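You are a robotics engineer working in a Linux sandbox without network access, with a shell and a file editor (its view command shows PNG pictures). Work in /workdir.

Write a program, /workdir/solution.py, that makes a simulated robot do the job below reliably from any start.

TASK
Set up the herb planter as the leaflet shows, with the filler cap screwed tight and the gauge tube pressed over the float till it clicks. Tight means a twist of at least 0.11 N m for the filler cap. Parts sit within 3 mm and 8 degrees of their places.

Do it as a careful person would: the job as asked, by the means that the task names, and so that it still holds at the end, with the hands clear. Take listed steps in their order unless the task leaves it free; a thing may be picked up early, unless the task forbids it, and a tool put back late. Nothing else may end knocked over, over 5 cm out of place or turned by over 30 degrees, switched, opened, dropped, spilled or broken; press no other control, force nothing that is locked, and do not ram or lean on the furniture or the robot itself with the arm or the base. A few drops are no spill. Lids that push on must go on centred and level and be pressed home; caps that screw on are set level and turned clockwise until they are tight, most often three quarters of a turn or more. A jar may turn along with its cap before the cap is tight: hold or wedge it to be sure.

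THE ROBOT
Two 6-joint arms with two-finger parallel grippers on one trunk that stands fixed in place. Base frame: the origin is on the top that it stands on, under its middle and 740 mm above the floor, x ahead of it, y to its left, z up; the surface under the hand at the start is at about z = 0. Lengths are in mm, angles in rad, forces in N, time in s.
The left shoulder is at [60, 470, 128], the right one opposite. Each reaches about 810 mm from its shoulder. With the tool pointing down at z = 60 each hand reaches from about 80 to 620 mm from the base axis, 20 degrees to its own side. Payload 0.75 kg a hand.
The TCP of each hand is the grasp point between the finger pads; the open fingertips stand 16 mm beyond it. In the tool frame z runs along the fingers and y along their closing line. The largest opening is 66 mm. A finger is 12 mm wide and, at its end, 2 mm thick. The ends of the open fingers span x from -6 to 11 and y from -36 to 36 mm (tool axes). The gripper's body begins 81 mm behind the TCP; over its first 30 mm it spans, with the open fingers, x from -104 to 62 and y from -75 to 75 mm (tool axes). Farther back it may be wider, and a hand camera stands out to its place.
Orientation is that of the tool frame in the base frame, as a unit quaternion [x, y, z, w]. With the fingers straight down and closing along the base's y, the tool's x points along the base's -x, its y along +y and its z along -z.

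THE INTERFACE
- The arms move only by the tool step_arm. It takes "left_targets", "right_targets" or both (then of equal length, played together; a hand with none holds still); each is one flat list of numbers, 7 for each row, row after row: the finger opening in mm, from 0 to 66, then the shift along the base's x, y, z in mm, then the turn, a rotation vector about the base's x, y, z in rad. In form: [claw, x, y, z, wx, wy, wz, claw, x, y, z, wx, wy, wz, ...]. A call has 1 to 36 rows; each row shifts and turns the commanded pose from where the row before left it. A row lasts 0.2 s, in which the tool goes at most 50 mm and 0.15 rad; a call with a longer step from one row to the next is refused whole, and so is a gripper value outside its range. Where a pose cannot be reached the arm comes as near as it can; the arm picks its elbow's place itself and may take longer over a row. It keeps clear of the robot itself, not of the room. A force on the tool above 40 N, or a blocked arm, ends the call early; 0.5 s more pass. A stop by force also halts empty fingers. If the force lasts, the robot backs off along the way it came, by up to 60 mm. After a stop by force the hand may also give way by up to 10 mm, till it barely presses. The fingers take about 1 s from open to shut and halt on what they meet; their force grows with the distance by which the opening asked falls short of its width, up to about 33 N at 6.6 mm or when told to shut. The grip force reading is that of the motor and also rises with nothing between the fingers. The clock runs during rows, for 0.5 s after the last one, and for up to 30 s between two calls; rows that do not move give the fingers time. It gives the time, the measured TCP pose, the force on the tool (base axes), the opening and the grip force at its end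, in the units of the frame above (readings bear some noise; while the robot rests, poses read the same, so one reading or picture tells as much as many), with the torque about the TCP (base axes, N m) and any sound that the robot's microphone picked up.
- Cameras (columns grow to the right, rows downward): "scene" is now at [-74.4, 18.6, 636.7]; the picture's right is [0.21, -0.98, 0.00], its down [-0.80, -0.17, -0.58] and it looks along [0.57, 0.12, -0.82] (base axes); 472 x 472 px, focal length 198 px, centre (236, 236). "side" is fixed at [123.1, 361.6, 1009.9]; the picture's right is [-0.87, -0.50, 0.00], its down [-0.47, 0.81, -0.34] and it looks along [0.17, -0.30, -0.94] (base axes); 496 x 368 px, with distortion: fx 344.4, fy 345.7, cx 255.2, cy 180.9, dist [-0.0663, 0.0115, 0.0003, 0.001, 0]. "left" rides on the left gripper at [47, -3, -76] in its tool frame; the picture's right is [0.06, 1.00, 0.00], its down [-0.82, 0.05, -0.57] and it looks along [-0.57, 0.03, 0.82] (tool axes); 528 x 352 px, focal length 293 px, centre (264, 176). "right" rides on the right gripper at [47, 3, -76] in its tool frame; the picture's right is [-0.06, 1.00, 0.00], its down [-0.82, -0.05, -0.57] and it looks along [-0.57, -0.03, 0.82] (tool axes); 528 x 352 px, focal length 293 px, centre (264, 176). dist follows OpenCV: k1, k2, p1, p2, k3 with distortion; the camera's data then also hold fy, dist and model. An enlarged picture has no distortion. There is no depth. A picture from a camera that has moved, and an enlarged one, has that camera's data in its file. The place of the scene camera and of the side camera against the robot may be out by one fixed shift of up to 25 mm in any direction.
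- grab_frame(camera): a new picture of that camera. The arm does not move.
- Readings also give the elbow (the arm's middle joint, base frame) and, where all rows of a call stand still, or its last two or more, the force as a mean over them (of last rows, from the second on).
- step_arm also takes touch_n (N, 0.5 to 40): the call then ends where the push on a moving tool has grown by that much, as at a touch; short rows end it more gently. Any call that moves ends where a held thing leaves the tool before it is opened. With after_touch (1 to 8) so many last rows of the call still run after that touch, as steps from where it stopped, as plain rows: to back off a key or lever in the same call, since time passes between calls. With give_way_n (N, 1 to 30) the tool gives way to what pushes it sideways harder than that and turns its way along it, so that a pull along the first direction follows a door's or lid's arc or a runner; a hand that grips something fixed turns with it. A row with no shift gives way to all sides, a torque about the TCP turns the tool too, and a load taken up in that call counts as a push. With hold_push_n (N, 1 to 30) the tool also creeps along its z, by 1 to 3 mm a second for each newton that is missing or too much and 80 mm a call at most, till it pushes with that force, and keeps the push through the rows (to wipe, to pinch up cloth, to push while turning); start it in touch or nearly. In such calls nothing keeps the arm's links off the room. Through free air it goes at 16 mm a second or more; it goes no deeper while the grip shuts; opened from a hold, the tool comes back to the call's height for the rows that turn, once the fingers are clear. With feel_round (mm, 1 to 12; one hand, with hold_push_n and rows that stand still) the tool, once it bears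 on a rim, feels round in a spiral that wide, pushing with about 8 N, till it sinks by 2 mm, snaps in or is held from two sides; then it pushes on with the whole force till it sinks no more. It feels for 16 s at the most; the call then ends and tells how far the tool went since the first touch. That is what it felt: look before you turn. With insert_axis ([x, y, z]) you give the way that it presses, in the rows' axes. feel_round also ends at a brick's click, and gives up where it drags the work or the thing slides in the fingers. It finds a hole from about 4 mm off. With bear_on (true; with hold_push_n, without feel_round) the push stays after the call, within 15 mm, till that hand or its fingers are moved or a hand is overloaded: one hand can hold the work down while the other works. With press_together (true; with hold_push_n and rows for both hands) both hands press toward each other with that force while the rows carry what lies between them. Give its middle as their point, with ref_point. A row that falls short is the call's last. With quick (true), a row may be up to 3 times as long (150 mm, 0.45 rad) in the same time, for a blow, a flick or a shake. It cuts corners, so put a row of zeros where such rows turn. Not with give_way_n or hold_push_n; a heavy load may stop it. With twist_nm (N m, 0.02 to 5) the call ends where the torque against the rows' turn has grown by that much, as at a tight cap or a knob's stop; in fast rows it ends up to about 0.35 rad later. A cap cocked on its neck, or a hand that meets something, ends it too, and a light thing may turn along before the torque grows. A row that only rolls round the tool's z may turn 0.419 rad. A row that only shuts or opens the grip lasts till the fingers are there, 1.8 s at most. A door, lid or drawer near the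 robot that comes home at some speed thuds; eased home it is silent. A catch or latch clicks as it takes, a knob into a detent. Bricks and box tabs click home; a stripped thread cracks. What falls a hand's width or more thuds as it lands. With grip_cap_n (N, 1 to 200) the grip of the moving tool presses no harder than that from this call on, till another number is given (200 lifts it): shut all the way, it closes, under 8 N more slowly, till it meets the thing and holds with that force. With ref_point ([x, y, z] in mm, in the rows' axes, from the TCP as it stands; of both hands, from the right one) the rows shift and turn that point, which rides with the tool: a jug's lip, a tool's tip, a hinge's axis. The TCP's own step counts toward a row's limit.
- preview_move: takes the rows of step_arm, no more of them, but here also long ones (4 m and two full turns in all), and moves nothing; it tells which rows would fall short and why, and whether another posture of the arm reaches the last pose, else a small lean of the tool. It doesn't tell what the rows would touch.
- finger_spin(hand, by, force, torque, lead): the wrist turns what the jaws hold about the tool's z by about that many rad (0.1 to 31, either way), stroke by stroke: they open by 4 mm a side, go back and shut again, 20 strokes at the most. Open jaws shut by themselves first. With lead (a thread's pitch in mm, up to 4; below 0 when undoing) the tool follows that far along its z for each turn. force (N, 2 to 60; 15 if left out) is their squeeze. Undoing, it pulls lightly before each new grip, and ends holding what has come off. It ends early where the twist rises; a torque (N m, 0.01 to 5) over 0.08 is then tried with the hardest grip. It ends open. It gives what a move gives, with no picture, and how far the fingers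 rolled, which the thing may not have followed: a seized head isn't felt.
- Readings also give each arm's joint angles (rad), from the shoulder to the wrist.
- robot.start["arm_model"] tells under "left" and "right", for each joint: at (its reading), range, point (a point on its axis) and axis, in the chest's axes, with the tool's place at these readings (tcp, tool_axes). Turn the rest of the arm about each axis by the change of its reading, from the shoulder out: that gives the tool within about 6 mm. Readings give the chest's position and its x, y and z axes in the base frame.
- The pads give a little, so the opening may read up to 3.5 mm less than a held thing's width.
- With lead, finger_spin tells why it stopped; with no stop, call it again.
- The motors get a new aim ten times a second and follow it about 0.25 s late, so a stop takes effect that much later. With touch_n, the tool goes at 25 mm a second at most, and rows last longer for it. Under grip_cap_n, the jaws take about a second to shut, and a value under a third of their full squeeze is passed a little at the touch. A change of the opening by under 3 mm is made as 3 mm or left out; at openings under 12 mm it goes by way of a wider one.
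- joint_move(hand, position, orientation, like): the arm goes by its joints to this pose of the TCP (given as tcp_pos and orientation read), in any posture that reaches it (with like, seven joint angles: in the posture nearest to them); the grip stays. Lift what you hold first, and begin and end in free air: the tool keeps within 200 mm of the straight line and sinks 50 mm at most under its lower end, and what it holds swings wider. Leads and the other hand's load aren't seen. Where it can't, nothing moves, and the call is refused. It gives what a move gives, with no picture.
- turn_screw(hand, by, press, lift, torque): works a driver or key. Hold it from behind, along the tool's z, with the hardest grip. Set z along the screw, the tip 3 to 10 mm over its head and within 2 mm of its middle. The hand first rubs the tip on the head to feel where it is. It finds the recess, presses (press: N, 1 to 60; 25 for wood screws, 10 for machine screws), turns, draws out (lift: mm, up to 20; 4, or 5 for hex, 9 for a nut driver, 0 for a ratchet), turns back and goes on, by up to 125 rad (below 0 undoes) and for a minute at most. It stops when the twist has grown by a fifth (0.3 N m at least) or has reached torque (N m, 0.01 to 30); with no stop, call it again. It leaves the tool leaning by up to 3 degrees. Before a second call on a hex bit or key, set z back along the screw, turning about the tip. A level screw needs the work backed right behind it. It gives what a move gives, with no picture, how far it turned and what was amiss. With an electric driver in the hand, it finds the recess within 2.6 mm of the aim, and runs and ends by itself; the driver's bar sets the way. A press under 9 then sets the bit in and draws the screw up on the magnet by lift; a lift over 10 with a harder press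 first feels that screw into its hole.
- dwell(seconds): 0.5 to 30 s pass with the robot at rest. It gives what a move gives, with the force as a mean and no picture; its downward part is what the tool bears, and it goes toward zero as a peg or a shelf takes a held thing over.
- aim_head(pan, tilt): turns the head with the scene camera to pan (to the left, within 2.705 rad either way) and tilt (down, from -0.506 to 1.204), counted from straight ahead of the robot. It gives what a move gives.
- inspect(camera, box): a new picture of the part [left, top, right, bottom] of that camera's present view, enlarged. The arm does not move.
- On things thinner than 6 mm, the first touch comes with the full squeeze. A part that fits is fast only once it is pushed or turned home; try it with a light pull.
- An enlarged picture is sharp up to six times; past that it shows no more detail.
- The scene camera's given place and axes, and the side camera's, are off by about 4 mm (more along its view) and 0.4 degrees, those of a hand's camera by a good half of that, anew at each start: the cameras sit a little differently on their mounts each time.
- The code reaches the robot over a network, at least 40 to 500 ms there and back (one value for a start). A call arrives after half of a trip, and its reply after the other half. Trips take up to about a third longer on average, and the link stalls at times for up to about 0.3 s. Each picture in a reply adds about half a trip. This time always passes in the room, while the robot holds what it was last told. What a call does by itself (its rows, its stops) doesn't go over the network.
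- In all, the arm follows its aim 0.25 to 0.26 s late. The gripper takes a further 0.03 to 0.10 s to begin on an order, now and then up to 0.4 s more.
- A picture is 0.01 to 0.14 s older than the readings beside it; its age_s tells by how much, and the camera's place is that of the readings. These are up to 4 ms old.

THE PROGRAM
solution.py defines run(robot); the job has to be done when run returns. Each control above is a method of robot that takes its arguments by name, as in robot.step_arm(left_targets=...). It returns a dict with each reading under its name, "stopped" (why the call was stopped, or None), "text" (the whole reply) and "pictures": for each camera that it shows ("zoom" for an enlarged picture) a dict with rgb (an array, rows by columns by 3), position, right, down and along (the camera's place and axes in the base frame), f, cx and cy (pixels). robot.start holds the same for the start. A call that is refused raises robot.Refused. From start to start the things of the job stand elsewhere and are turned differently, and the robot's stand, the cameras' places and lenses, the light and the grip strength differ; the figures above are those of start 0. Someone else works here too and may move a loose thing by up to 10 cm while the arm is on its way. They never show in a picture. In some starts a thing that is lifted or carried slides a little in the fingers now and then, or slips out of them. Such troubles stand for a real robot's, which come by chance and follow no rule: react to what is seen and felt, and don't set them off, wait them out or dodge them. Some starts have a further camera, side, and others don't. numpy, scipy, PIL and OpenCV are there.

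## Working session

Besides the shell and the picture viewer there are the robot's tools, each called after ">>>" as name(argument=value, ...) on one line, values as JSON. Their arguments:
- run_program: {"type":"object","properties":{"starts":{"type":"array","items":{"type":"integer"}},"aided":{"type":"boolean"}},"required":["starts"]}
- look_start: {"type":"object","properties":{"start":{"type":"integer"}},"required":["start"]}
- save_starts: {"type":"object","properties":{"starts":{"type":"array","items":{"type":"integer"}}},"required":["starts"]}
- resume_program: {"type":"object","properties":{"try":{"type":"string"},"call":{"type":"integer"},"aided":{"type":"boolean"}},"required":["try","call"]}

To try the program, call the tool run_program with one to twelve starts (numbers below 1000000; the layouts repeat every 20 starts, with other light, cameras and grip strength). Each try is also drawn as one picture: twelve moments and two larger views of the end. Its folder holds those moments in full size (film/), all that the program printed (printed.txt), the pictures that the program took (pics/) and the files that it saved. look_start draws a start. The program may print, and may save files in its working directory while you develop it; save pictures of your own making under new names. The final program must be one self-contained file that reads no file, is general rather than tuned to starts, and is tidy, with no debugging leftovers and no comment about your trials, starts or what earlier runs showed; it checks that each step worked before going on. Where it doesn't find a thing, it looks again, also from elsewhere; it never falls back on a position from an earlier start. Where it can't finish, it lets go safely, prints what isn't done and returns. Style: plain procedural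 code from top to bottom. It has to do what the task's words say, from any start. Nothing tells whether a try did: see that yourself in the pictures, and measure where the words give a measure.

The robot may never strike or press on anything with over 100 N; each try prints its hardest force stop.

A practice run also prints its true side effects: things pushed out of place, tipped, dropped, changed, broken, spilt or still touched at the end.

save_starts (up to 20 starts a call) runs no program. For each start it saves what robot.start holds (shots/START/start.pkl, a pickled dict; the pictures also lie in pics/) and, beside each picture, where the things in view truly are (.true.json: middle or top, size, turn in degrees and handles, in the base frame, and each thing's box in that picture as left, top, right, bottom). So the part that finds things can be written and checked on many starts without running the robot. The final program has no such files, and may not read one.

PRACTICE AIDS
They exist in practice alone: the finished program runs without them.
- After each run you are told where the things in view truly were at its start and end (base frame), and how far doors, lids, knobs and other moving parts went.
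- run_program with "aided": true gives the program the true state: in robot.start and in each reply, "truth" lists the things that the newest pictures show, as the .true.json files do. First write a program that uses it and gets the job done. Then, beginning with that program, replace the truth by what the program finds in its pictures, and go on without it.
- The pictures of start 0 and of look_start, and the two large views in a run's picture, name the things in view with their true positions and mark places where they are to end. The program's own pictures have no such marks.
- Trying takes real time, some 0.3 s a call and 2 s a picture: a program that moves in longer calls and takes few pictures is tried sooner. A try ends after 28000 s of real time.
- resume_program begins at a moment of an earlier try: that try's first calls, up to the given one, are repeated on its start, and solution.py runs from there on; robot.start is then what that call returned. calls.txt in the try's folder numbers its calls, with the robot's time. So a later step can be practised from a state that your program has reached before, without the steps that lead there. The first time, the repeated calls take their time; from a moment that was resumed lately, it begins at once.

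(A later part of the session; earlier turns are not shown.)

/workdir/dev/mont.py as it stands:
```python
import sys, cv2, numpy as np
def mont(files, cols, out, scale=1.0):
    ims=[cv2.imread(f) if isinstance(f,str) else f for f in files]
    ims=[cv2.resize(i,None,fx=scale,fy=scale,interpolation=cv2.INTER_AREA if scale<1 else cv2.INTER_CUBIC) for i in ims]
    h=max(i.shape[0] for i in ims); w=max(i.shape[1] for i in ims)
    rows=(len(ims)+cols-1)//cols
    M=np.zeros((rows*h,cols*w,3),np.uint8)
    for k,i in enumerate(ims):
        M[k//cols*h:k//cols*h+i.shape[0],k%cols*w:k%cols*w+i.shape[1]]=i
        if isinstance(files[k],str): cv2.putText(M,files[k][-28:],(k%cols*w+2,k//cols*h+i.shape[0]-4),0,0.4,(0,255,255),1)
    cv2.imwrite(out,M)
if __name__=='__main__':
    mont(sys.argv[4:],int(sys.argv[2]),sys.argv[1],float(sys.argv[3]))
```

```bash
cd /workdir; ls runs/004_start5 runs/004_start5/*/; cat runs/004_start5/calls.txt | head; R=runs/004_start5; python3 dev/mont.py /tmp/m.png 2 1.7 $R/{a,b,c,d}.png;  python3 dev/mont.py /tmp/m2.png 2 1.5 $R/{all,pl,t1,t2}.png
```

```text
runs/004_start5:
a.png
all.png
b.png
c.png
calls.txt
d.png
film
film.png
pics
pl.png
printed.txt
solution.py
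t1.png
t2.png

runs/004_start5/film/:
00_0s.png
01_0s.png
02_0s.png
03_0s.png
04_0s.png
05_0s.png
06_3s.png
07_3s.png
08_3s.png
09_3s.png
10_3s.png
11_3s.png

runs/004_start5/pics/:
000_left.json
000_left.png
000_right.json
000_right.png
000_scene.json
000_scene.png
000_side.json
000_side.png
001_zoom.json
001_zoom.png
002_zoom.json
002_zoom.png
003_zoom.json
003_zoom.png
004_zoom.json
004_zoom.png
005_zoom.json
005_zoom.png
006_zoom.json
006_zoom.png
007_zoom.json
007_zoom.png
008_zoom.json
008_zoom.png
1 0.2 s inspect
2 0.6 s inspect
3 1.0 s inspect
4 1.4 s inspect
5 1.8 s inspect
6 2.3 s inspect
7 2.7 s inspect
8 3.1 s inspect
```

View /tmp/m.png

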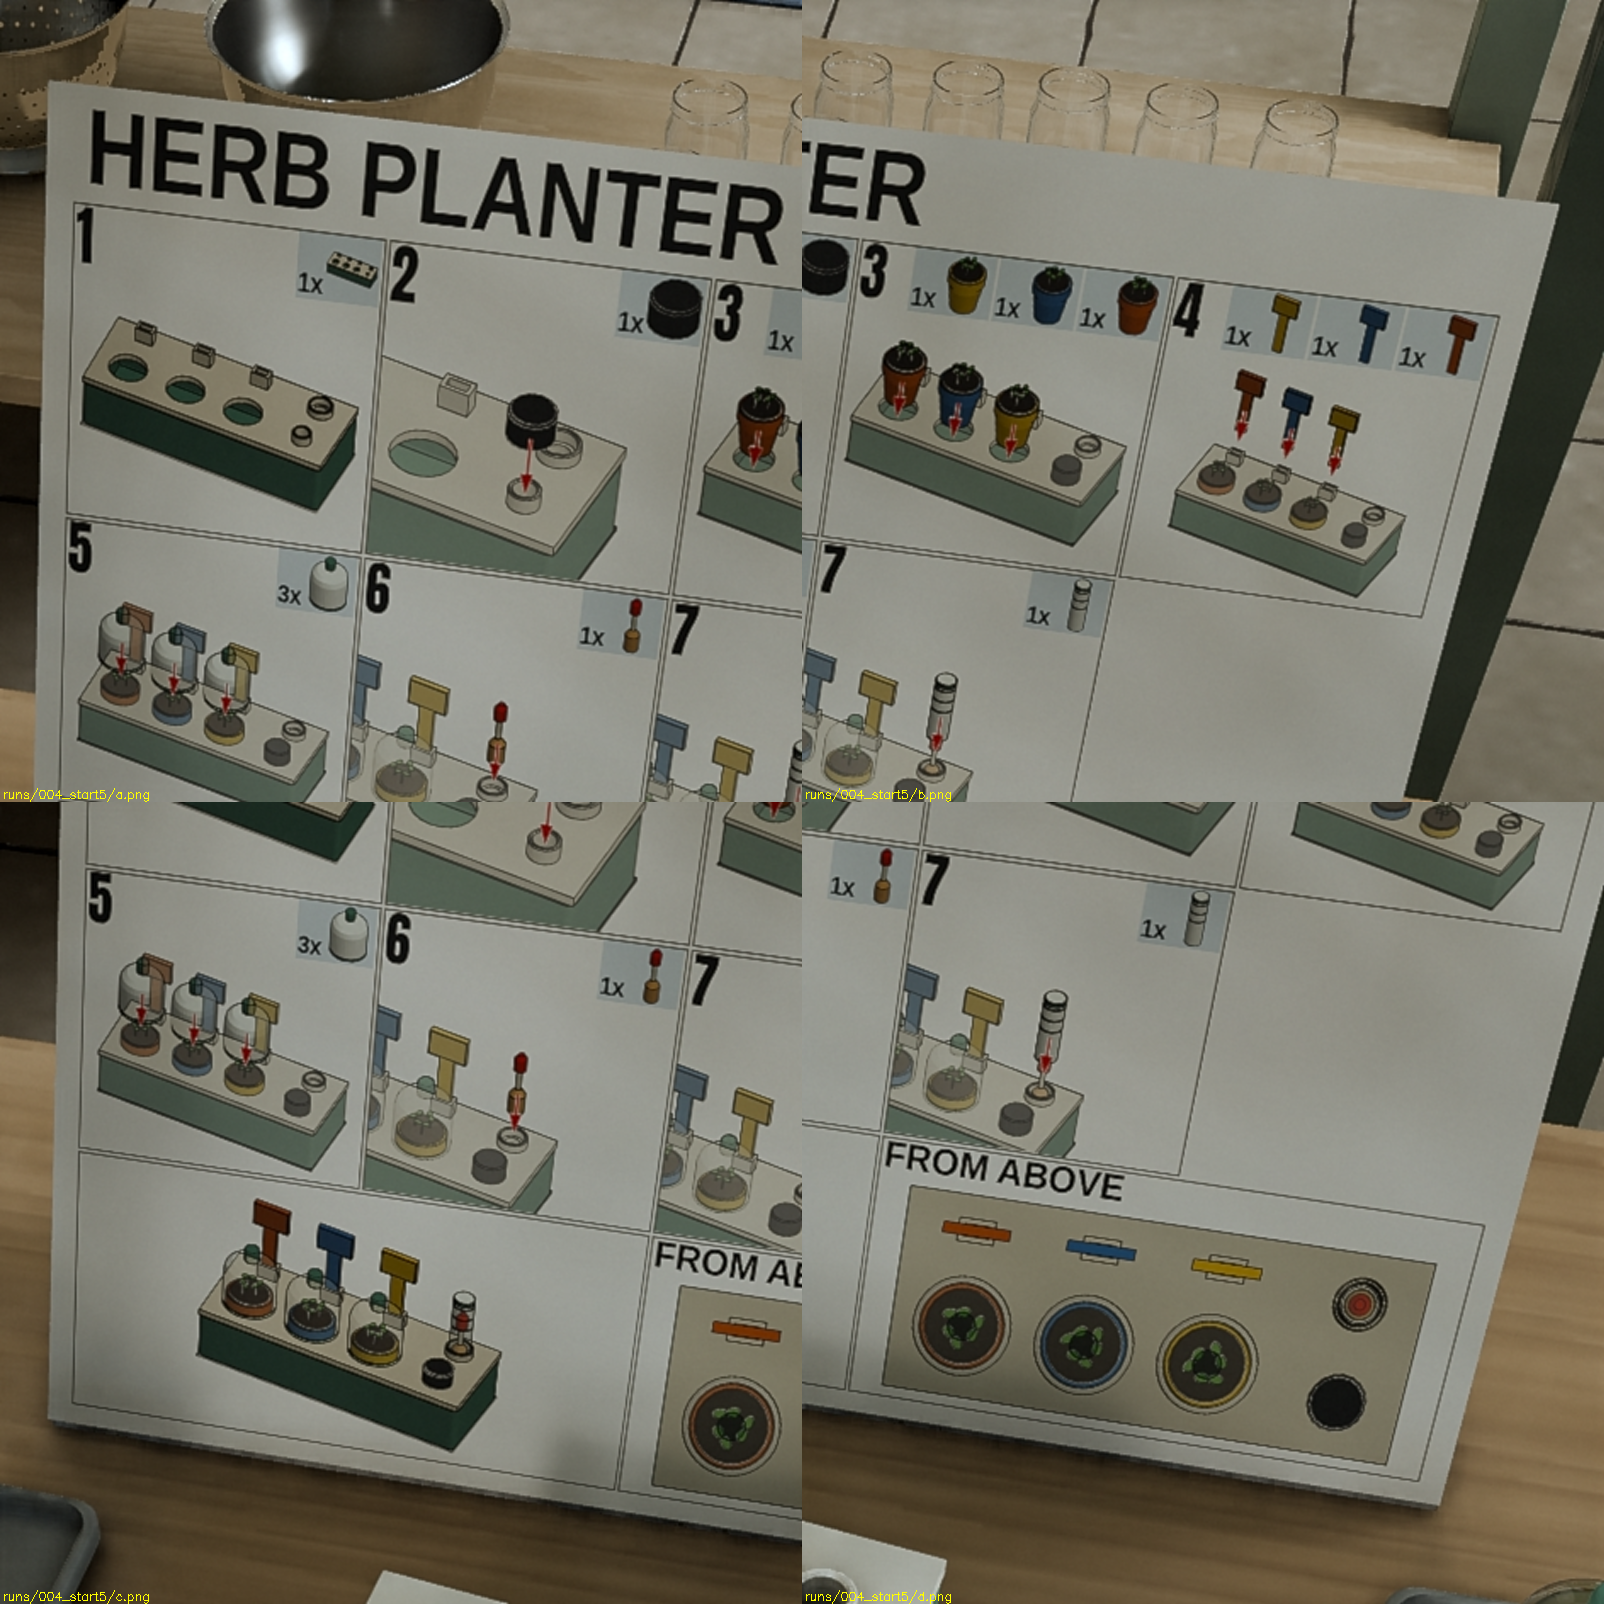

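View /tmp/m2.png

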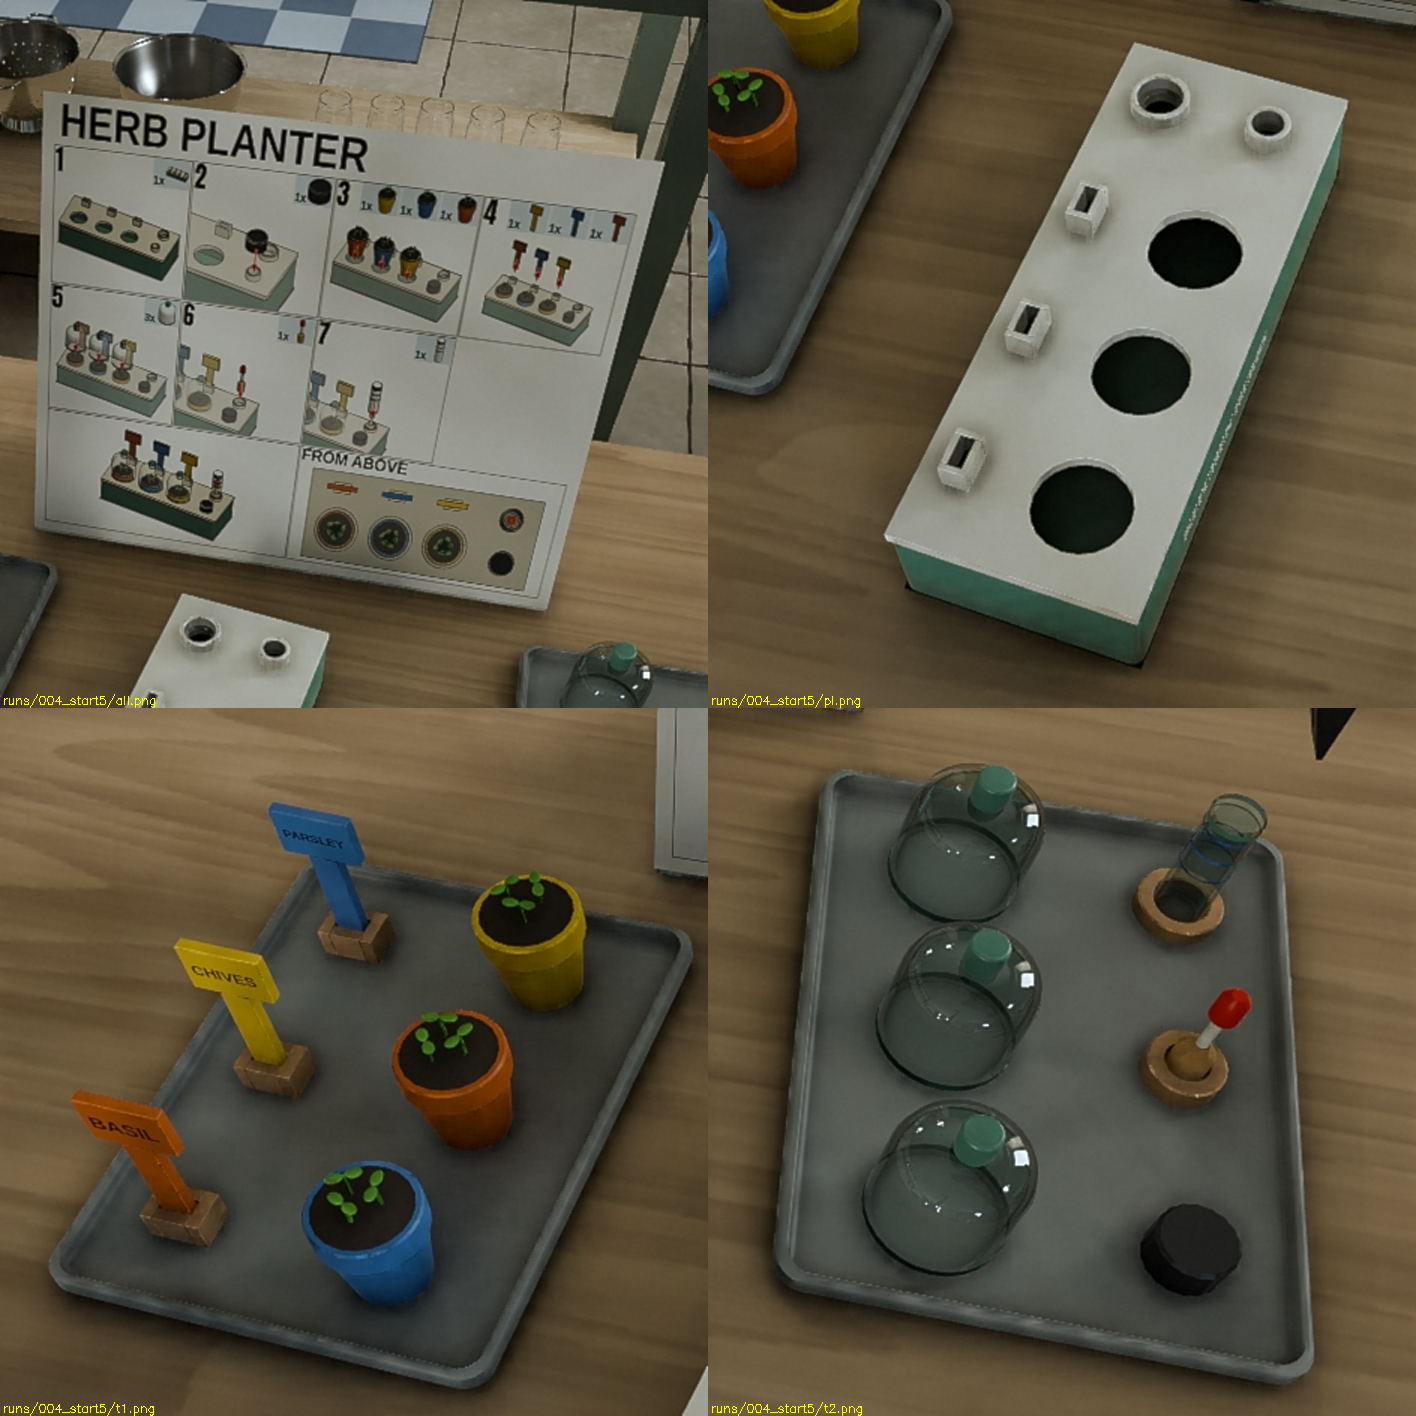

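View /workdir/runs/004_start5/film.png

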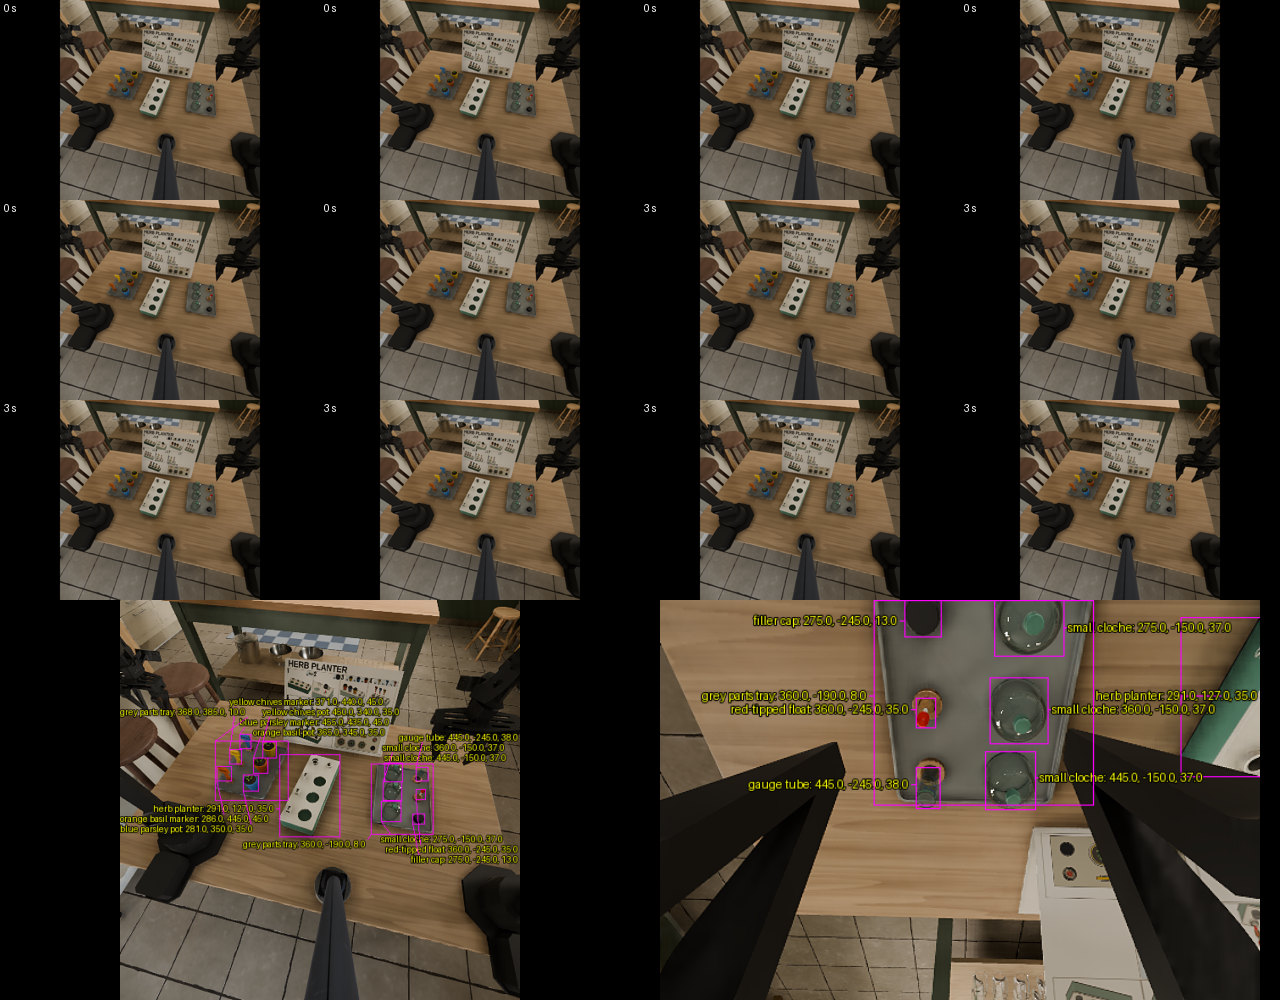

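```bash
cd /workdir
cat > solution.py <<'E'
import numpy as np, cv2, time
def run(robot):
    def st(rows,**k):
        t=time.time()
        r=robot.step_arm(left_targets=[float(v) for row in rows for v in row],**k)
        print(np.round(np.sum(rows,0)[1:],2),len(rows),r['time_s'],r['left_tcp_pos'],r['left_orientation'],r['left_wrist_force'],r['left_joint angles'],r['stopped'],list(r.get('pictures',{})),round(time.time()-t,2))
        return r
    r=st([[66,0,0,0,0,0,0]]); print(r['text']); print(r.keys())
    st([[66,0,0,0,0,0,0]])
    st([[66,0,0,0,0,0,0]]*5)
    for ax in range(3):
        for s in (1,-1):
            for i in range(7):
                row=[66,0,0,0,0,0,0]; row[1+ax]=s*1.0
                st([row])
    for ax in range(3):
        for s in (1,-1,-1,1):
            row=[66,0,0,0,0,0,0]; row[1+ax]=s*10.0
            st([row]*3)
    print(robot.preview_move(left_targets=[66,500,0,0,0,0,0])['text'])
    print(robot.preview_move(left_targets=[66,0,0,0,0,0,3.0]))
    print(robot.preview_move(left_targets=[66,0,0,0,0,0,-3.0])['text'])
E
```

```text
(no output)
```

>>> run_program(starts=[1])

```text
start 1: the program ran to its end; ended at 51 s after 60 calls; force stops 0; side effects: none; picture: runs/005_start1/film.png
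truly, at the start (base frame, mm): herb planter middle [370.0, 114.0, 35.0], turned -96.0 degrees; orange basil pot middle [368.0, 365.0, 35.0], turned -84.0 degrees; orange basil marker middle [273.0, 450.0, 45.0], turned -84.0 degrees; small cloche middle [458.0, -167.0, 37.0], turned -94.0 degrees; blue parsley pot middle [284.0, 356.0, 35.0], turned -84.0 degrees; blue parsley marker middle [442.0, 469.0, 45.0], turned -84.0 degrees; small cloche middle [373.0, -161.0, 37.0], turned -94.0 degrees; yellow chives pot middle [453.0, 374.0, 35.0], turned -84.0 degrees; yellow chives marker middle [358.0, 460.0, 45.0], turned -84.0 degrees; small cloche middle [289.0, -155.0, 37.0], turned -94.0 degrees; red-tipped float middle [367.0, -256.0, 35.0], turned -94.0 degrees; gauge tube middle [452.0, -261.0, 38.0], turned -94.0 degrees; filler cap middle [282.0, -250.0, 13.0], turned -94.0 degrees; grey parts tray middle [371.0, -201.0, 8.0], turned -94.0 degrees; planter leaflet middle [621.0, 96.0, 133.0], turned -90.0 degrees; grey parts tray middle [364.0, 405.0, 10.0], turned -84.0 degrees
truly, at the end (base frame, mm): herb planter middle [370.0, 114.0, 35.0], turned -96.0 degrees; orange basil pot middle [368.0, 365.0, 35.0], turned -84.0 degrees; orange basil marker middle [273.0, 450.0, 45.0], turned -84.0 degrees; small cloche middle [458.0, -167.0, 37.0], turned -94.0 degrees; blue parsley pot middle [284.0, 356.0, 35.0], turned -84.0 degrees; blue parsley marker middle [442.0, 469.0, 45.0], turned -84.0 degrees; small cloche middle [373.0, -161.0, 37.0], turned -94.0 degrees; yellow chives pot middle [453.0, 374.0, 35.0], turned -84.0 degrees; yellow chives marker middle [358.0, 460.0, 45.0], turned -84.0 degrees; small cloche middle [289.0, -155.0, 37.0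], turned -94.0 degrees; red-tipped float middle [367.0, -256.0, 35.0], turned -94.0 degrees; gauge tube middle [452.0, -261.0, 38.0], turned -94.0 degrees; filler cap middle [282.0, -250.0, 13.0], turned -94.0 degrees; grey parts tray middle [371.0, -201.0, 8.0], turned -94.0 degrees; planter leaflet middle [621.0, 96.0, 133.0], turned -90.0 degrees; grey parts tray middle [364.0, 405.0, 10.0], turned -84.0 degrees
1.81, 0.932] None [] 0.44
[30.  0.  0.  0.  0.  0.] 3 37.3 [369.7, 84.2, 233.5] [0.003, 1.0, 0.006, -0.005] [-3.8, 3.7, -1.9] [0.894, 0.559, 0.0, 0.733, 0.0, 1.866, 0.888] None [] 0.66
[-30.   0.   0.   0.   0.   0.] 3 38.5 [343.7, 82.4, 225.8] [0.004, 1.0, 0.014, -0.011] [2.5, -4.2, 1.8] [0.939, 0.489, 0.0, 0.88, 0.0, 1.81, 0.93] None [] 0.66
[-30.   0.   0.   0.   0.   0.] 3 39.7 [313.8, 83.2, 226.9] [0.004, 1.0, 0.014, -0.01] [3.8, -4.7, 1.7] [0.99, 0.405, 0.0, 1.011, 0.0, 1.759, 0.981] None [] 0.78
[30.  0.  0.  0.  0.  0.] 3 40.9 [339.5, 83.8, 235.5] [0.003, 1.0, 0.006, -0.005] [-2.6, 3.5, -2.0] [0.944, 0.461, 0.0, 0.892, 0.0, 1.805, 0.939] None [] 0.66
[ 0. 30.  0.  0.  0.  0.] 3 42.1 [340.7, 111.1, 227.0] [0.003, 1.0, 0.012, -0.01] [1.9, -4.1, 0.6] [0.908, 0.374, 0.0, 1.061, 0.0, 1.74, 0.901] None [] 0.66
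[  0. -30.   0.   0.   0.   0.] 3 43.2 [341.4, 86.8, 232.3] [0.004, 1.0, 0.007, -0.005] [-2.6, 3.3, -1.9] [0.937, 0.454, 0.0, 0.915, 0.0, 1.791, 0.929] None [] 0.65
[  0. -30.   0.   0.   0.   0.] 3 44.4 [341.8, 55.9, 233.0] [0.004, 1.0, 0.007, -0.005] [-2.5, 4.1, -2.0] [0.972, 0.6, 0.0, 0.665, 0.0, 1.894, 0.965] None [] 0.66
[ 0. 30.  0.  0.  0.  0.] 3 45.8 [342.8, 81.0, 225.5] [0.003, 1.0, 0.014, -0.011] [3.3, -4.8, 1.4] [0.942, 0.492, 0.0, 0.874, 0.0, 1.81, 0.935] None [] 0.89
[ 0.  0. 30.  0.  0.  0.] 3 47.0 [340.9, 83.5, 264.8] [0.003, 1.0, 0.006, -0.004] [-3.4, 3.8, -2.1] [0.942, 0.517, 0.0, 0.695, 0.0, 1.946, 0.935] None [] 0.66
[  0.   0. -30.   0.   0.   0.] 3 48.2 [342.4, 80.9, 224.3] [0.003, 1.0, 0.014, -0.01] [4.3, -4.6, 1.4] [0.942, 0.49, 0.0, 0.88, 0.0, 1.806, 0.935] None [] 0.67
[  0.   0. -30.   0.   0.   0.] 3 49.4 [341.5, 82.5, 194.8] [0.003, 1.0, 0.014, -0.01] [3.2, -5.2, 1.3] [0.942, 0.463, 0.0, 1.028, 0.0, 1.688, 0.935] None [] 0.68
[ 0.  0. 30.  0.  0.  0.] 3 50.6 [340.2, 84.2, 230.5] [0.003, 1.0, 0.009, -0.006] [-2.1, 2.6, -1.6] [0.942, 0.464, 0.0, 0.904, 0.0, 1.796, 0.935] None [] 0.68
left hand would fall short: row 1 (row 1: the arm is stretched; short by 434.0 mm and 0.0 rad; no clear posture reaches the last pose from here)
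{'stopped': None, 'text': 'left hand would fall short: row 1 (row 1: joint 6 at its end (1 is at the shoulder); short by 1.0 mm and 0.873 rad; another posture of the arm reaches the last pose)', 'left hand would fall short': 'row 1 (row 1: joint 6 at its end (1 is at the shoulder); short by 1.0 mm and 0.873 rad; another posture of the arm reaches the last pose)', 'pictures': {}}
every row is in reach
```

```bash
cd /workdir; head -66 runs/005_start1/printed.txt | cut -c1-190
```

```text
[0 0 0 0 0 0] 1 0.8 [341.7, 84.0, 232.1] [0.004, 1.0, 0.007, -0.005] [-2.0, 2.0, -1.5] [0.941, 0.466, 0.0, 0.894, 0.0, 1.799, 0.932] None [] 0.47
time_s: 0.8
left_tcp_pos: [341.7, 84.0, 232.1]
left_orientation: [0.004, 1.0, 0.007, -0.005]
left_wrist_force: [-2.0, 2.0, -1.5]
left_mean force: [-1.35, 1.67, -0.98]
left_moment: [-0.05, -0.05, -0.01]
left_width: 65.9
left_grip_force: 0.0
left_joint angles: [0.941, 0.466, 0.0, 0.894, 0.0, 1.799, 0.932]
left_elbow: [171.2, 317.9, 369.0]
right_tcp_pos: [353.4, -221.0, 233.0]
right_orientation: [-0.002, 1.0, -0.005, -0.006]
right_wrist_force: [1.6, 0.2, 0.9]
right_mean force: [0.65, 0.66, 0.27]
right_moment: [-0.03, 0.01, 0.01]
right_width: 65.9
right_grip_force: 0.0
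right_joint angles: [0.703, 0.098, 0.0, 1.435, 0.002, 1.627, 0.698]
right_elbow: [127.2, -413.0, 420.9]
left joints allow a turn about the tool's z of: [3.84, -2.094]
chest position: [-0.1, -0.1, 127.9]
chest axes: [[1.0, 0.0, 0.0], [0.0, 1.0, 0.0], [0.0, 0.0, 1.0]]
head pan, tilt: [0.215, 0.934]
dict_keys(['stopped', 'text', 'time_s', 'left_tcp_pos', 'left_orientation', 'left_wrist_force', 'left_mean force', 'left_moment', 'left_width', 'left_grip_force', 'left_joint angles', 'left_
[0 0 0 0 0 0] 1 1.6 [341.7, 84.0, 232.1] [0.004, 1.0, 0.007, -0.005] [-0.4, 2.8, -1.3] [0.941, 0.466, 0.0, 0.894, 0.0, 1.799, 0.932] None [] 0.43
[0 0 0 0 0 0] 5 3.1 [341.7, 84.0, 232.1] [0.004, 1.0, 0.007, -0.005] [-1.5, 2.5, -1.9] [0.941, 0.466, 0.0, 0.894, 0.0, 1.799, 0.932] None [] 0.83
[1. 0. 0. 0. 0. 0.] 1 3.9 [341.6, 84.1, 232.2] [0.004, 1.0, 0.008, -0.006] [-3.4, 3.5, -1.7] [0.941, 0.466, 0.0, 0.894, 0.0, 1.801, 0.932] None [] 0.43
[1. 0. 0. 0. 0. 0.] 1 4.7 [341.4, 84.3, 234.1] [0.004, 1.0, 0.007, -0.005] [-2.4, 3.6, -1.4] [0.941, 0.466, 0.0, 0.888, 0.0, 1.806, 0.932] None [] 0.44
[1. 0. 0. 0. 0. 0.] 1 5.5 [342.3, 83.7, 234.8] [0.004, 1.0, 0.006, -0.005] [-3.2, 3.3, -2.5] [0.939, 0.469, 0.0, 0.878, 0.0, 1.81, 0.932] None [] 0.43
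[1. 0. 0. 0. 0. 0.] 1 6.3 [342.6, 84.2, 234.6] [0.004, 1.0, 0.006, -0.005] [-2.9, 3.3, -2.3] [0.939, 0.471, 0.0, 0.878, 0.0, 1.81, 0.93] None [] 0.68
[1. 0. 0. 0. 0. 0.] 1 7.1 [343.1, 84.6, 234.6] [0.004, 1.0, 0.006, -0.005] [-2.2, 3.6, -0.9] [0.937, 0.471, 0.0, 0.878, 0.0, 1.81, 0.929] None [] 0.42
[1. 0. 0. 0. 0. 0.] 1 7.8 [344.2, 83.7, 234.8] [0.004, 1.0, 0.006, -0.005] [-2.9, 2.4, -2.6] [0.937, 0.476, 0.0, 0.869, 0.0, 1.813, 0.929] None [] 0.42
[1. 0. 0. 0. 0. 0.] 1 8.6 [344.9, 83.2, 234.6] [0.004, 1.0, 0.007, -0.005] [-2.1, 3.0, -0.8] [0.935, 0.482, 0.0, 0.86, 0.0, 1.817, 0.927] None [] 0.42
[-1.  0.  0.  0.  0.  0.] 1 9.4 [345.2, 83.4, 234.6] [0.004, 1.0, 0.007, -0.005] [-2.6, 2.3, -1.4] [0.935, 0.482, 0.0, 0.86, 0.0, 1.817, 0.927] None [] 0.42
[-1.  0.  0.  0.  0.  0.] 1 10.2 [345.2, 83.5, 234.6] [0.004, 1.0, 0.007, -0.005] [0.7, -1.5, 1.5] [0.935, 0.482, 0.0, 0.86, 0.0, 1.815, 0.927] None [] 0.42
[-1.  0.  0.  0.  0.  0.] 1 11.0 [345.2, 83.5, 234.6] [0.004, 1.0, 0.007, -0.005] [1.3, -1.7, 1.9] [0.935, 0.482, 0.0, 0.86, 0.0, 1.815, 0.927] None [] 0.43
[-1.  0.  0.  0.  0.  0.] 1 11.8 [345.1, 83.3, 232.6] [0.004, 1.0, 0.008, -0.006] [1.9, -2.5, 0.3] [0.935, 0.482, 0.0, 0.867, 0.0, 1.813, 0.927] None [] 0.55
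[-1.  0.  0.  0.  0.  0.] 1 12.6 [344.9, 83.7, 230.4] [0.004, 1.0, 0.01, -0.007] [2.5, -4.1, 1.1] [0.935, 0.482, 0.0, 0.874, 0.0, 1.81, 0.927] None [] 0.43
[-1.  0.  0.  0.  0.  0.] 1 13.3 [344.8, 83.9, 228.7] [0.004, 1.0, 0.01, -0.008] [2.3, -2.7, 2.3] [0.935, 0.482, 0.0, 0.881, 0.0, 1.806, 0.927] None [] 0.42
[-1.  0.  0.  0.  0.  0.] 1 14.1 [344.8, 83.9, 228.6] [0.004, 1.0, 0.01, -0.008] [2.9, -3.5, 2.6] [0.935, 0.482, 0.0, 0.881, 0.0, 1.806, 0.927] None [] 0.42
[0. 1. 0. 0. 0. 0.] 1 14.9 [344.5, 84.3, 225.8] [0.004, 1.0, 0.013, -0.01] [3.7, -4.0, 2.0] [0.935, 0.482, 0.0, 0.892, 0.0, 1.801, 0.927] None [] 0.42
[0. 1. 0. 0. 0. 0.] 1 15.7 [344.4, 84.4, 225.3] [0.004, 1.0, 0.013, -0.01] [2.0, -3.2, -0.2] [0.935, 0.482, 0.0, 0.894, 0.0, 1.801, 0.927] None [] 0.43
[0. 1. 0. 0. 0. 0.] 1 16.5 [343.8, 85.4, 226.4] [0.004, 1.0, 0.013, -0.01] [3.4, -4.1, 2.7] [0.935, 0.476, 0.0, 0.899, 0.0, 1.801, 0.927] None [] 0.43
[0. 1. 0. 0. 0. 0.] 1 17.3 [343.7, 85.6, 226.3] [0.004, 1.0, 0.013, -0.01] [3.6, -4.9, 1.0] [0.935, 0.475, 0.0, 0.899, 0.0, 1.801, 0.927] None [] 0.54
[0. 1. 0. 0. 0. 0.] 1 18.0 [342.6, 86.7, 225.4] [0.004, 1.0, 0.014, -0.01] [3.0, -4.1, 1.1] [0.935, 0.468, 0.0, 0.916, 0.0, 1.794, 0.927] None [] 0.45
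[0. 1. 0. 0. 0. 0.] 1 18.8 [341.5, 88.6, 225.7] [0.004, 1.0, 0.014, -0.01] [4.2, -3.6, 2.1] [0.935, 0.457, 0.0, 0.93, 0.0, 1.789, 0.927] None [] 0.44
[0. 1. 0. 0. 0. 0.] 1 19.6 [341.5, 88.6, 225.6] [0.004, 1.0, 0.014, -0.01] [2.6, -3.5, 1.5] [0.935, 0.457, 0.0, 0.93, 0.0, 1.789, 0.927] None [] 0.42
[ 0. -1.  0.  0.  0.  0.] 1 20.4 [341.5, 88.6, 225.6] [0.004, 1.0, 0.014, -0.01] [1.8, -2.3, 0.9] [0.935, 0.457, 0.0, 0.93, 0.0, 1.789, 0.927] None [] 0.43
[ 0. -1.  0.  0.  0.  0.] 1 21.2 [341.5, 88.6, 225.6] [0.004, 1.0, 0.014, -0.01] [1.4, -1.7, 1.4] [0.935, 0.457, 0.0, 0.93, 0.0, 1.789, 0.927] None [] 0.42
[ 0. -1.  0.  0.  0.  0.] 1 22.0 [341.3, 88.5, 226.7] [0.004, 1.0, 0.013, -0.009] [-1.8, 1.3, -1.8] [0.935, 0.457, 0.0, 0.927, 0.0, 1.791, 0.927] None [] 0.43
[ 0. -1.  0.  0.  0.  0.] 1 22.8 [342.1, 88.0, 227.4] [0.004, 1.0, 0.012, -0.009] [-1.5, 1.5, -1.0] [0.935, 0.457, 0.0, 0.923, 0.0, 1.791, 0.927] None [] 0.55
[ 0. -1.  0.  0.  0.  0.] 1 23.6 [342.2, 87.8, 227.8] [0.004, 1.0, 0.011, -0.009] [-0.6, 1.6, -1.9] [0.935, 0.457, 0.0, 0.922, 0.0, 1.791, 0.927] None [] 0.44
[ 0. -1.  0.  0.  0.  0.] 1 24.4 [342.4, 86.8, 230.3] [0.003, 1.0, 0.009, -0.007] [-2.0, 2.8, -2.0] [0.935, 0.459, 0.0, 0.915, 0.0, 1.792, 0.929] None [] 0.44
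[ 0. -1.  0.  0.  0.  0.] 1 25.2 [341.3, 86.0, 232.6] [0.004, 1.0, 0.007, -0.005] [-3.0, 3.8, -2.5] [0.939, 0.459, 0.0, 0.906, 0.0, 1.796, 0.93] None [] 0.43
[0. 0. 1. 0. 0. 0.] 1 25.9 [341.8, 85.4, 235.6] [0.003, 1.0, 0.006, -0.005] [-2.3, 2.8, -2.6] [0.939, 0.464, 0.0, 0.887, 0.0, 1.808, 0.93] None [] 0.44
[0. 0. 1. 0. 0. 0.] 1 26.7 [341.8, 85.6, 236.1] [0.003, 1.0, 0.007, -0.005] [-3.4, 3.3, -1.2] [0.939, 0.464, 0.0, 0.885, 0.0, 1.81, 0.93] None [] 0.42
[0. 0. 1. 0. 0. 0.] 1 27.5 [341.7, 85.7, 236.4] [0.003, 1.0, 0.007, -0.005] [-2.7, 3.8, -2.0] [0.939, 0.464, 0.0, 0.883, 0.0, 1.813, 0.93] None [] 0.43
[0. 0. 1. 0. 0. 0.] 1 28.3 [342.0, 85.3, 238.4] [0.004, 1.0, 0.006, -0.005] [-1.0, 3.9, -2.8] [0.939, 0.468, 0.0, 0.869, 0.0, 1.82, 0.93] None [] 0.54
[0. 0. 1. 0. 0. 0.] 1 29.1 [341.8, 85.5, 238.6] [0.004, 1.0, 0.007, -0.005] [-1.8, 3.6, -2.3] [0.939, 0.468, 0.0, 0.869, 0.0, 1.822, 0.93] None [] 0.44
[0. 0. 1. 0. 0. 0.] 1 29.9 [341.9, 85.5, 239.7] [0.004, 1.0, 0.007, -0.005] [-3.6, 2.4, -2.9] [0.939, 0.468, 0.0, 0.864, 0.0, 1.826, 0.93] None [] 0.42
[0. 0. 1. 0. 0. 0.] 1 30.6 [341.9, 85.1, 241.6] [0.003, 1.0, 0.006, -0.004] [-2.9, 3.3, -2.0] [0.939, 0.471, 0.0, 0.853, 0.0, 1.833, 0.932] None [] 0.43
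[ 0.  0. -1.  0.  0.  0.] 1 31.4 [341.9, 85.1, 241.6] [0.003, 1.0, 0.006, -0.004] [-0.5, 0.6, -0.3] [0.939, 0.471, 0.0, 0.853, 0.0, 1.833, 0.932] None [] 0.43
[ 0.  0. -1.  0.  0.  0.] 1 32.2 [342.1, 84.5, 240.8] [0.003, 1.0, 0.005, -0.004] [1.9, -0.7, 1.9] [0.939, 0.471, 0.0, 0.857, 0.0, 1.827, 0.932] None [] 0.43
[ 0.  0. -1.  0.  0.  0.] 1 33.0 [342.1, 84.0, 240.0] [0.003, 1.0, 0.005, -0.003] [0.2, 0.0, 1.9] [0.939, 0.471, 0.0, 0.859, 0.0, 1.824, 0.932] None [] 0.43
[ 0.  0. -1.  0.  0.  0.] 1 33.8 [342.3, 84.2, 238.1] [0.003, 1.0, 0.006, -0.004] [0.9, -1.6, 1.6] [0.939, 0.471, 0.0, 0.866, 0.0, 1.819, 0.932] None [] 0.55
```

```bash
cd /workdir
cat > dev/base0.py <<'E'
import numpy as np, cv2, time, pickle
from scipy.spatial.transform import Rotation as Rot
def rv(v): return Rot.from_rotvec(v).as_matrix()
def lg(R): return Rot.from_matrix(R).as_rotvec()
J=[0,1,3,4,5,6]
def mk(start,h):
    m=start['arm_model'][h]; c=np.array([0,0,128.])
    return dict(at=np.array(m['at'])[J],pt=np.array(m['point'])[J]+c,ax=np.array(m['axis'])[J],rng=np.array(m['range'])[J],tcp=np.array(m['tcp'])+c,R=Rot.from_matrix(np.array(m['tool_axes']).T).as_matrix())
def fk(m,q,jac=False):
    R=np.eye(3); t=np.zeros(3); A=[];P=[]
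    for j in range(6):
        A.append(R@m['ax'][j]); P.append(R@m['pt'][j]+t)
        E=rv(m['ax'][j]*(q[j]-m['at'][j]))
        t=t+R@(m['pt'][j]-E@m['pt'][j]); R=R@E
    p=R@m['tcp']+t; R=R@m['R']
    if jac:
        A=np.array(A);P=np.array(P)
        return p,R,np.vstack([np.cross(A,p-P).T,A.T])
    return p,R
def ik(m,p,R,q):
    q=q.copy()
    for i in range(40):
        a,B,Jm=fk(m,q,True); e=np.r_[p-a,200*lg(R@B.T)]; Jm[3:]*=200
        if np.abs(e).max()<1e-3: break
        q+=np.clip(np.linalg.solve(Jm.T@Jm+np.eye(6),Jm.T@e),-.3,.3)
    return q,np.abs(e).max()<.01 and (q>m['rng'][:,0]+.03).all() and (q<m['rng'][:,1]-.03).all() and q[2]>0.42
def ori(yaw,tilt=0):
    return rv([0,0,yaw])@np.diag([-1.,1,-1])@rv([0,-tilt,0])
E
cat dev/base0.py > solution.py; cat >> solution.py <<'E'
def run(robot):
    S=robot.start; log=[]
    M={h:mk(S,h) for h in('left','right')}
    C={h:[np.array(S[h+'_tcp_pos']),Rot.from_quat(S[h+'_orientation']).as_matrix()] for h in M}
    Q={h:np.array(S[h+'_joint angles'])[J] for h in M}
    def go(h,q,w=66):
        n=int(np.ceil(max(np.abs(q-Q[h]).max()/0.07,2))); rows=[]
        for k in range(1,n+1):
            p,R=fk(M[h],Q[h]+(q-Q[h])*k/n)
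            rows.append([w,*(p-C[h][0]),*lg(R@C[h][1].T)]); C[h]=[p,R]
        Q[h]=q
        for k in range(0,n,36):
            r=robot.step_arm(**{h+'_targets':[float(v) for row in rows[k:k+36] for v in row]})
            if r['stopped']: print(r['stopped'])
        log.append(dict(h=h,cmd=q.copy(),r=r))
    def pic(h):
        log[-1]['pic']=robot.grab_frame(camera=h)['pictures'][h]
    pl=[t for t in S['truth'] if t['name']=='herb planter'][0] if isinstance(S['truth'],list) else [t for t in S['truth']['things'] if t['name']=='herb planter'][0]
    print(pl)
    rng=np.random.default_rng(1)
    for h,N in(('left',36),('right',12)):
        n=0
        while n<N:
            yaw=rng.uniform(-3.1,3.1); tilt=rng.uniform(-.35,.3); R=ori(yaw,tilt)
            look=np.array(pl['centre'])+rv([0,0,np.radians(pl['yaw'])])@[rng.uniform(-100,110),rng.uniform(-20,20),35]
            d=R@[-.40,0,.92]; cam=look-d*rng.uniform(150,300); p=cam-R@[47,0,-76]
            if p[2]<150 or p[0]>430 or np.hypot(*p[:2])<190: continue
            q0=Q[h].copy(); q0[5]=0
            q,ok=ik(M[h],p,R,q0)
            if not ok or abs(q[3])>1: continue
            if min(fk(M[h],Q[h]+(q-Q[h])*k/10)[0][2] for k in range(11))<140: continue
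            go(h,q); pic(h); n+=1
        go(h,ik(M[h],np.array([300,400. if h=='left' else -400,250]),ori(0),M[h]['at'])[0])
    pickle.dump(dict(start=S,log=log),open('log.pkl','wb'))
E
```

```text
(no output)
```

>>> run_program(starts=[8,12], aided=true)

```text
start 8: the program ran to its end; ended at 342 s after 112 calls; force stops 0; side effects: none; picture: runs/006_start8/film.png
truly, at the start (base frame, mm): herb planter middle [312.0, 92.0, 35.0], turned -83.0 degrees; orange basil pot middle [322.0, 329.0, 35.0], turned -87.0 degrees; orange basil marker middle [233.0, 420.0, 45.0], turned -87.0 degrees; small cloche middle [412.0, -182.0, 37.0], turned -89.0 degrees; blue parsley pot middle [237.0, 325.0, 35.0], turned -87.0 degrees; blue parsley marker middle [402.0, 428.0, 45.0], turned -87.0 degrees; small cloche middle [327.0, -183.0, 37.0], turned -89.0 degrees; yellow chives pot middle [407.0, 333.0, 35.0], turned -87.0 degrees; yellow chives marker middle [318.0, 424.0, 45.0], turned -87.0 degrees; small cloche middle [242.0, -184.0, 37.0], turned -89.0 degrees; red-tipped float middle [328.0, -278.0, 35.0], turned -89.0 degrees; gauge tube middle [413.0, -277.0, 38.0], turned -89.0 degrees; filler cap middle [244.0, -279.0, 13.0], turned -89.0 degrees; grey parts tray middle [328.0, -223.0, 8.0], turned -89.0 degrees; grey parts tray middle [320.0, 369.0, 10.0], turned -87.0 degrees; planter leaflet middle [582.0, 101.0, 133.0], turned -90.0 degrees
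truly, at the end (base frame, mm): herb planter middle [312.0, 92.0, 35.0], turned -83.0 degrees; orange basil pot middle [322.0, 329.0, 35.0], turned -87.0 degrees; orange basil marker middle [233.0, 420.0, 45.0], turned -87.0 degrees; small cloche middle [412.0, -182.0, 37.0], turned -89.0 degrees; blue parsley pot middle [237.0, 325.0, 35.0], turned -87.0 degrees; blue parsley marker middle [402.0, 428.0, 45.0], turned -87.0 degrees; small cloche middle [327.0, -183.0, 37.0], turned -89.0 degrees; yellow chives pot middle [407.0, 333.0, 35.0], turned -87.0 degrees; yellow chives marker middle [318.0, 424.0, 45.0], turned -87.0 degrees; small cloche middle [242.0, -184.0, 37.0], turned -89.0 degrees; red-tipped float middle [328.0, -278.0, 35.0], turned -89.0 degrees; gauge tube middle [413.0, -277.0, 38.0], turned -89.0 degrees; filler cap middle [244.0, -279.0, 13.0], turned -89.0 degrees; grey parts tray middle [320.0, 369.0, 10.0], turned -87.0 degrees; grey parts tray middle [328.0, -223.0, 8.0], turned -89.0 degrees; planter leaflet middle [582.0, 101.0, 133.0], turned -90.0 degrees
{'name': 'herb planter', 'centre': [312.0, 92.0, 35.0], 'size': [290.0, 112.0, 70.0], 'yaw': -83.0, 'tilt': 0, 'foot_top_z': [0.0, 70.0]}

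start 12: the program ran to its end; ended at 329 s after 109 calls; force stops 0; side effects: none; picture: runs/006_start12/film.png
truly, at the start (base frame, mm): herb planter middle [334.0, 60.0, 35.0], turned -79.0 degrees; orange basil pot middle [314.0, 312.0, 35.0], turned -84.0 degrees; orange basil marker middle [220.0, 398.0, 45.0], turned -84.0 degrees; small cloche middle [420.0, -227.0, 37.0], turned -92.0 degrees; blue parsley pot middle [229.0, 304.0, 35.0], turned -84.0 degrees; blue parsley marker middle [389.0, 415.0, 45.0], turned -84.0 degrees; small cloche middle [335.0, -225.0, 37.0], turned -92.0 degrees; yellow chives pot middle [399.0, 320.0, 35.0], turned -84.0 degrees; yellow chives marker middle [305.0, 407.0, 45.0], turned -84.0 degrees; small cloche middle [250.0, -222.0, 37.0], turned -92.0 degrees; red-tipped float middle [332.0, -320.0, 35.0], turned -92.0 degrees; gauge tube middle [417.0, -322.0, 38.0], turned -92.0 degrees; filler cap middle [247.0, -317.0, 13.0], turned -92.0 degrees; grey parts tray middle [334.0, -265.0, 8.0], turned -92.0 degrees; grey parts tray middle [310.0, 352.0, 10.0], turned -84.0 degrees
truly, at the end (base frame, mm): herb planter middle [334.0, 60.0, 35.0], turned -79.0 degrees; orange basil pot middle [314.0, 312.0, 35.0], turned -84.0 degrees; orange basil marker middle [220.0, 398.0, 45.0], turned -84.0 degrees; small cloche middle [420.0, -227.0, 37.0], turned -92.0 degrees; blue parsley pot middle [229.0, 304.0, 35.0], turned -84.0 degrees; blue parsley marker middle [389.0, 415.0, 45.0], turned -84.0 degrees; small cloche middle [335.0, -225.0, 37.0], turned -92.0 degrees; yellow chives pot middle [399.0, 320.0, 35.0], turned -84.0 degrees; yellow chives marker middle [305.0, 407.0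, 45.0], turned -84.0 degrees; small cloche middle [250.0, -222.0, 37.0], turned -92.0 degrees; red-tipped float middle [332.0, -320.0, 35.0], turned -92.0 degrees; gauge tube middle [417.0, -322.0, 38.0], turned -92.0 degrees; filler cap middle [247.0, -317.0, 13.0], turned -92.0 degrees; grey parts tray middle [310.0, 352.0, 10.0], turned -84.0 degrees; grey parts tray middle [334.0, -265.0, 8.0], turned -92.0 degrees; planter leaflet middle [569.0, 79.0, 133.0], turned -92.0 degrees
{'name': 'herb planter', 'centre': [334.0, 60.0, 35.0], 'size': [290.0, 112.0, 70.0], 'yaw': -79.0, 'tilt': 0, 'foot_top_z': [0.0, 70.0]}
```

```bash
cd /workdir; ls runs; python3 dev/mont.py /tmp/m.png 4 0.9 runs/006_start8/pics/00[1-9]_left.png runs/006_start8/pics/04[0-2]_right.png
```

```text
002_start1
004_start5
005_start1
006_start12
006_start8[ WARN:0@0.031] global loadsave.cpp:275 findDecoder imread_('runs/006_start8/pics/04[0-2]_right.png'): can't open/read file: check file path/integrity
Traceback (most recent call last):
  File "/workdir/dev/mont.py", line 13, in <module>
    mont(sys.argv[4:],int(sys.argv[2]),sys.argv[1],float(sys.argv[3]))
    ~~~~^^^^^^^^^^^^^^^^^^^^^^^^^^^^^^^^^^^^^^^^^^^^^^^^^^^^^^^^^^^^^^
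  File "/workdir/dev/mont.py", line 4, in mont
    ims=[cv2.resize(i,None,fx=scale,fy=scale,interpolation=cv2.INTER_AREA if scale<1 else cv2.INTER_CUBIC) for i in ims]
         ~~~~~~~~~~^^^^^^^^^^^^^^^^^^^^^^^^^^^^^^^^^^^^^^^^^^^^^^^^^^^^^^^^^^^^^^^^^^^^^^^^^^^^^^^^^^^^^^^
cv2.error: OpenCV(4.12.0) /io/opencv/modules/imgproc/src/resize.cpp:4208: error: (-215:Assertion failed) !ssize.empty() in function 'resize'
```

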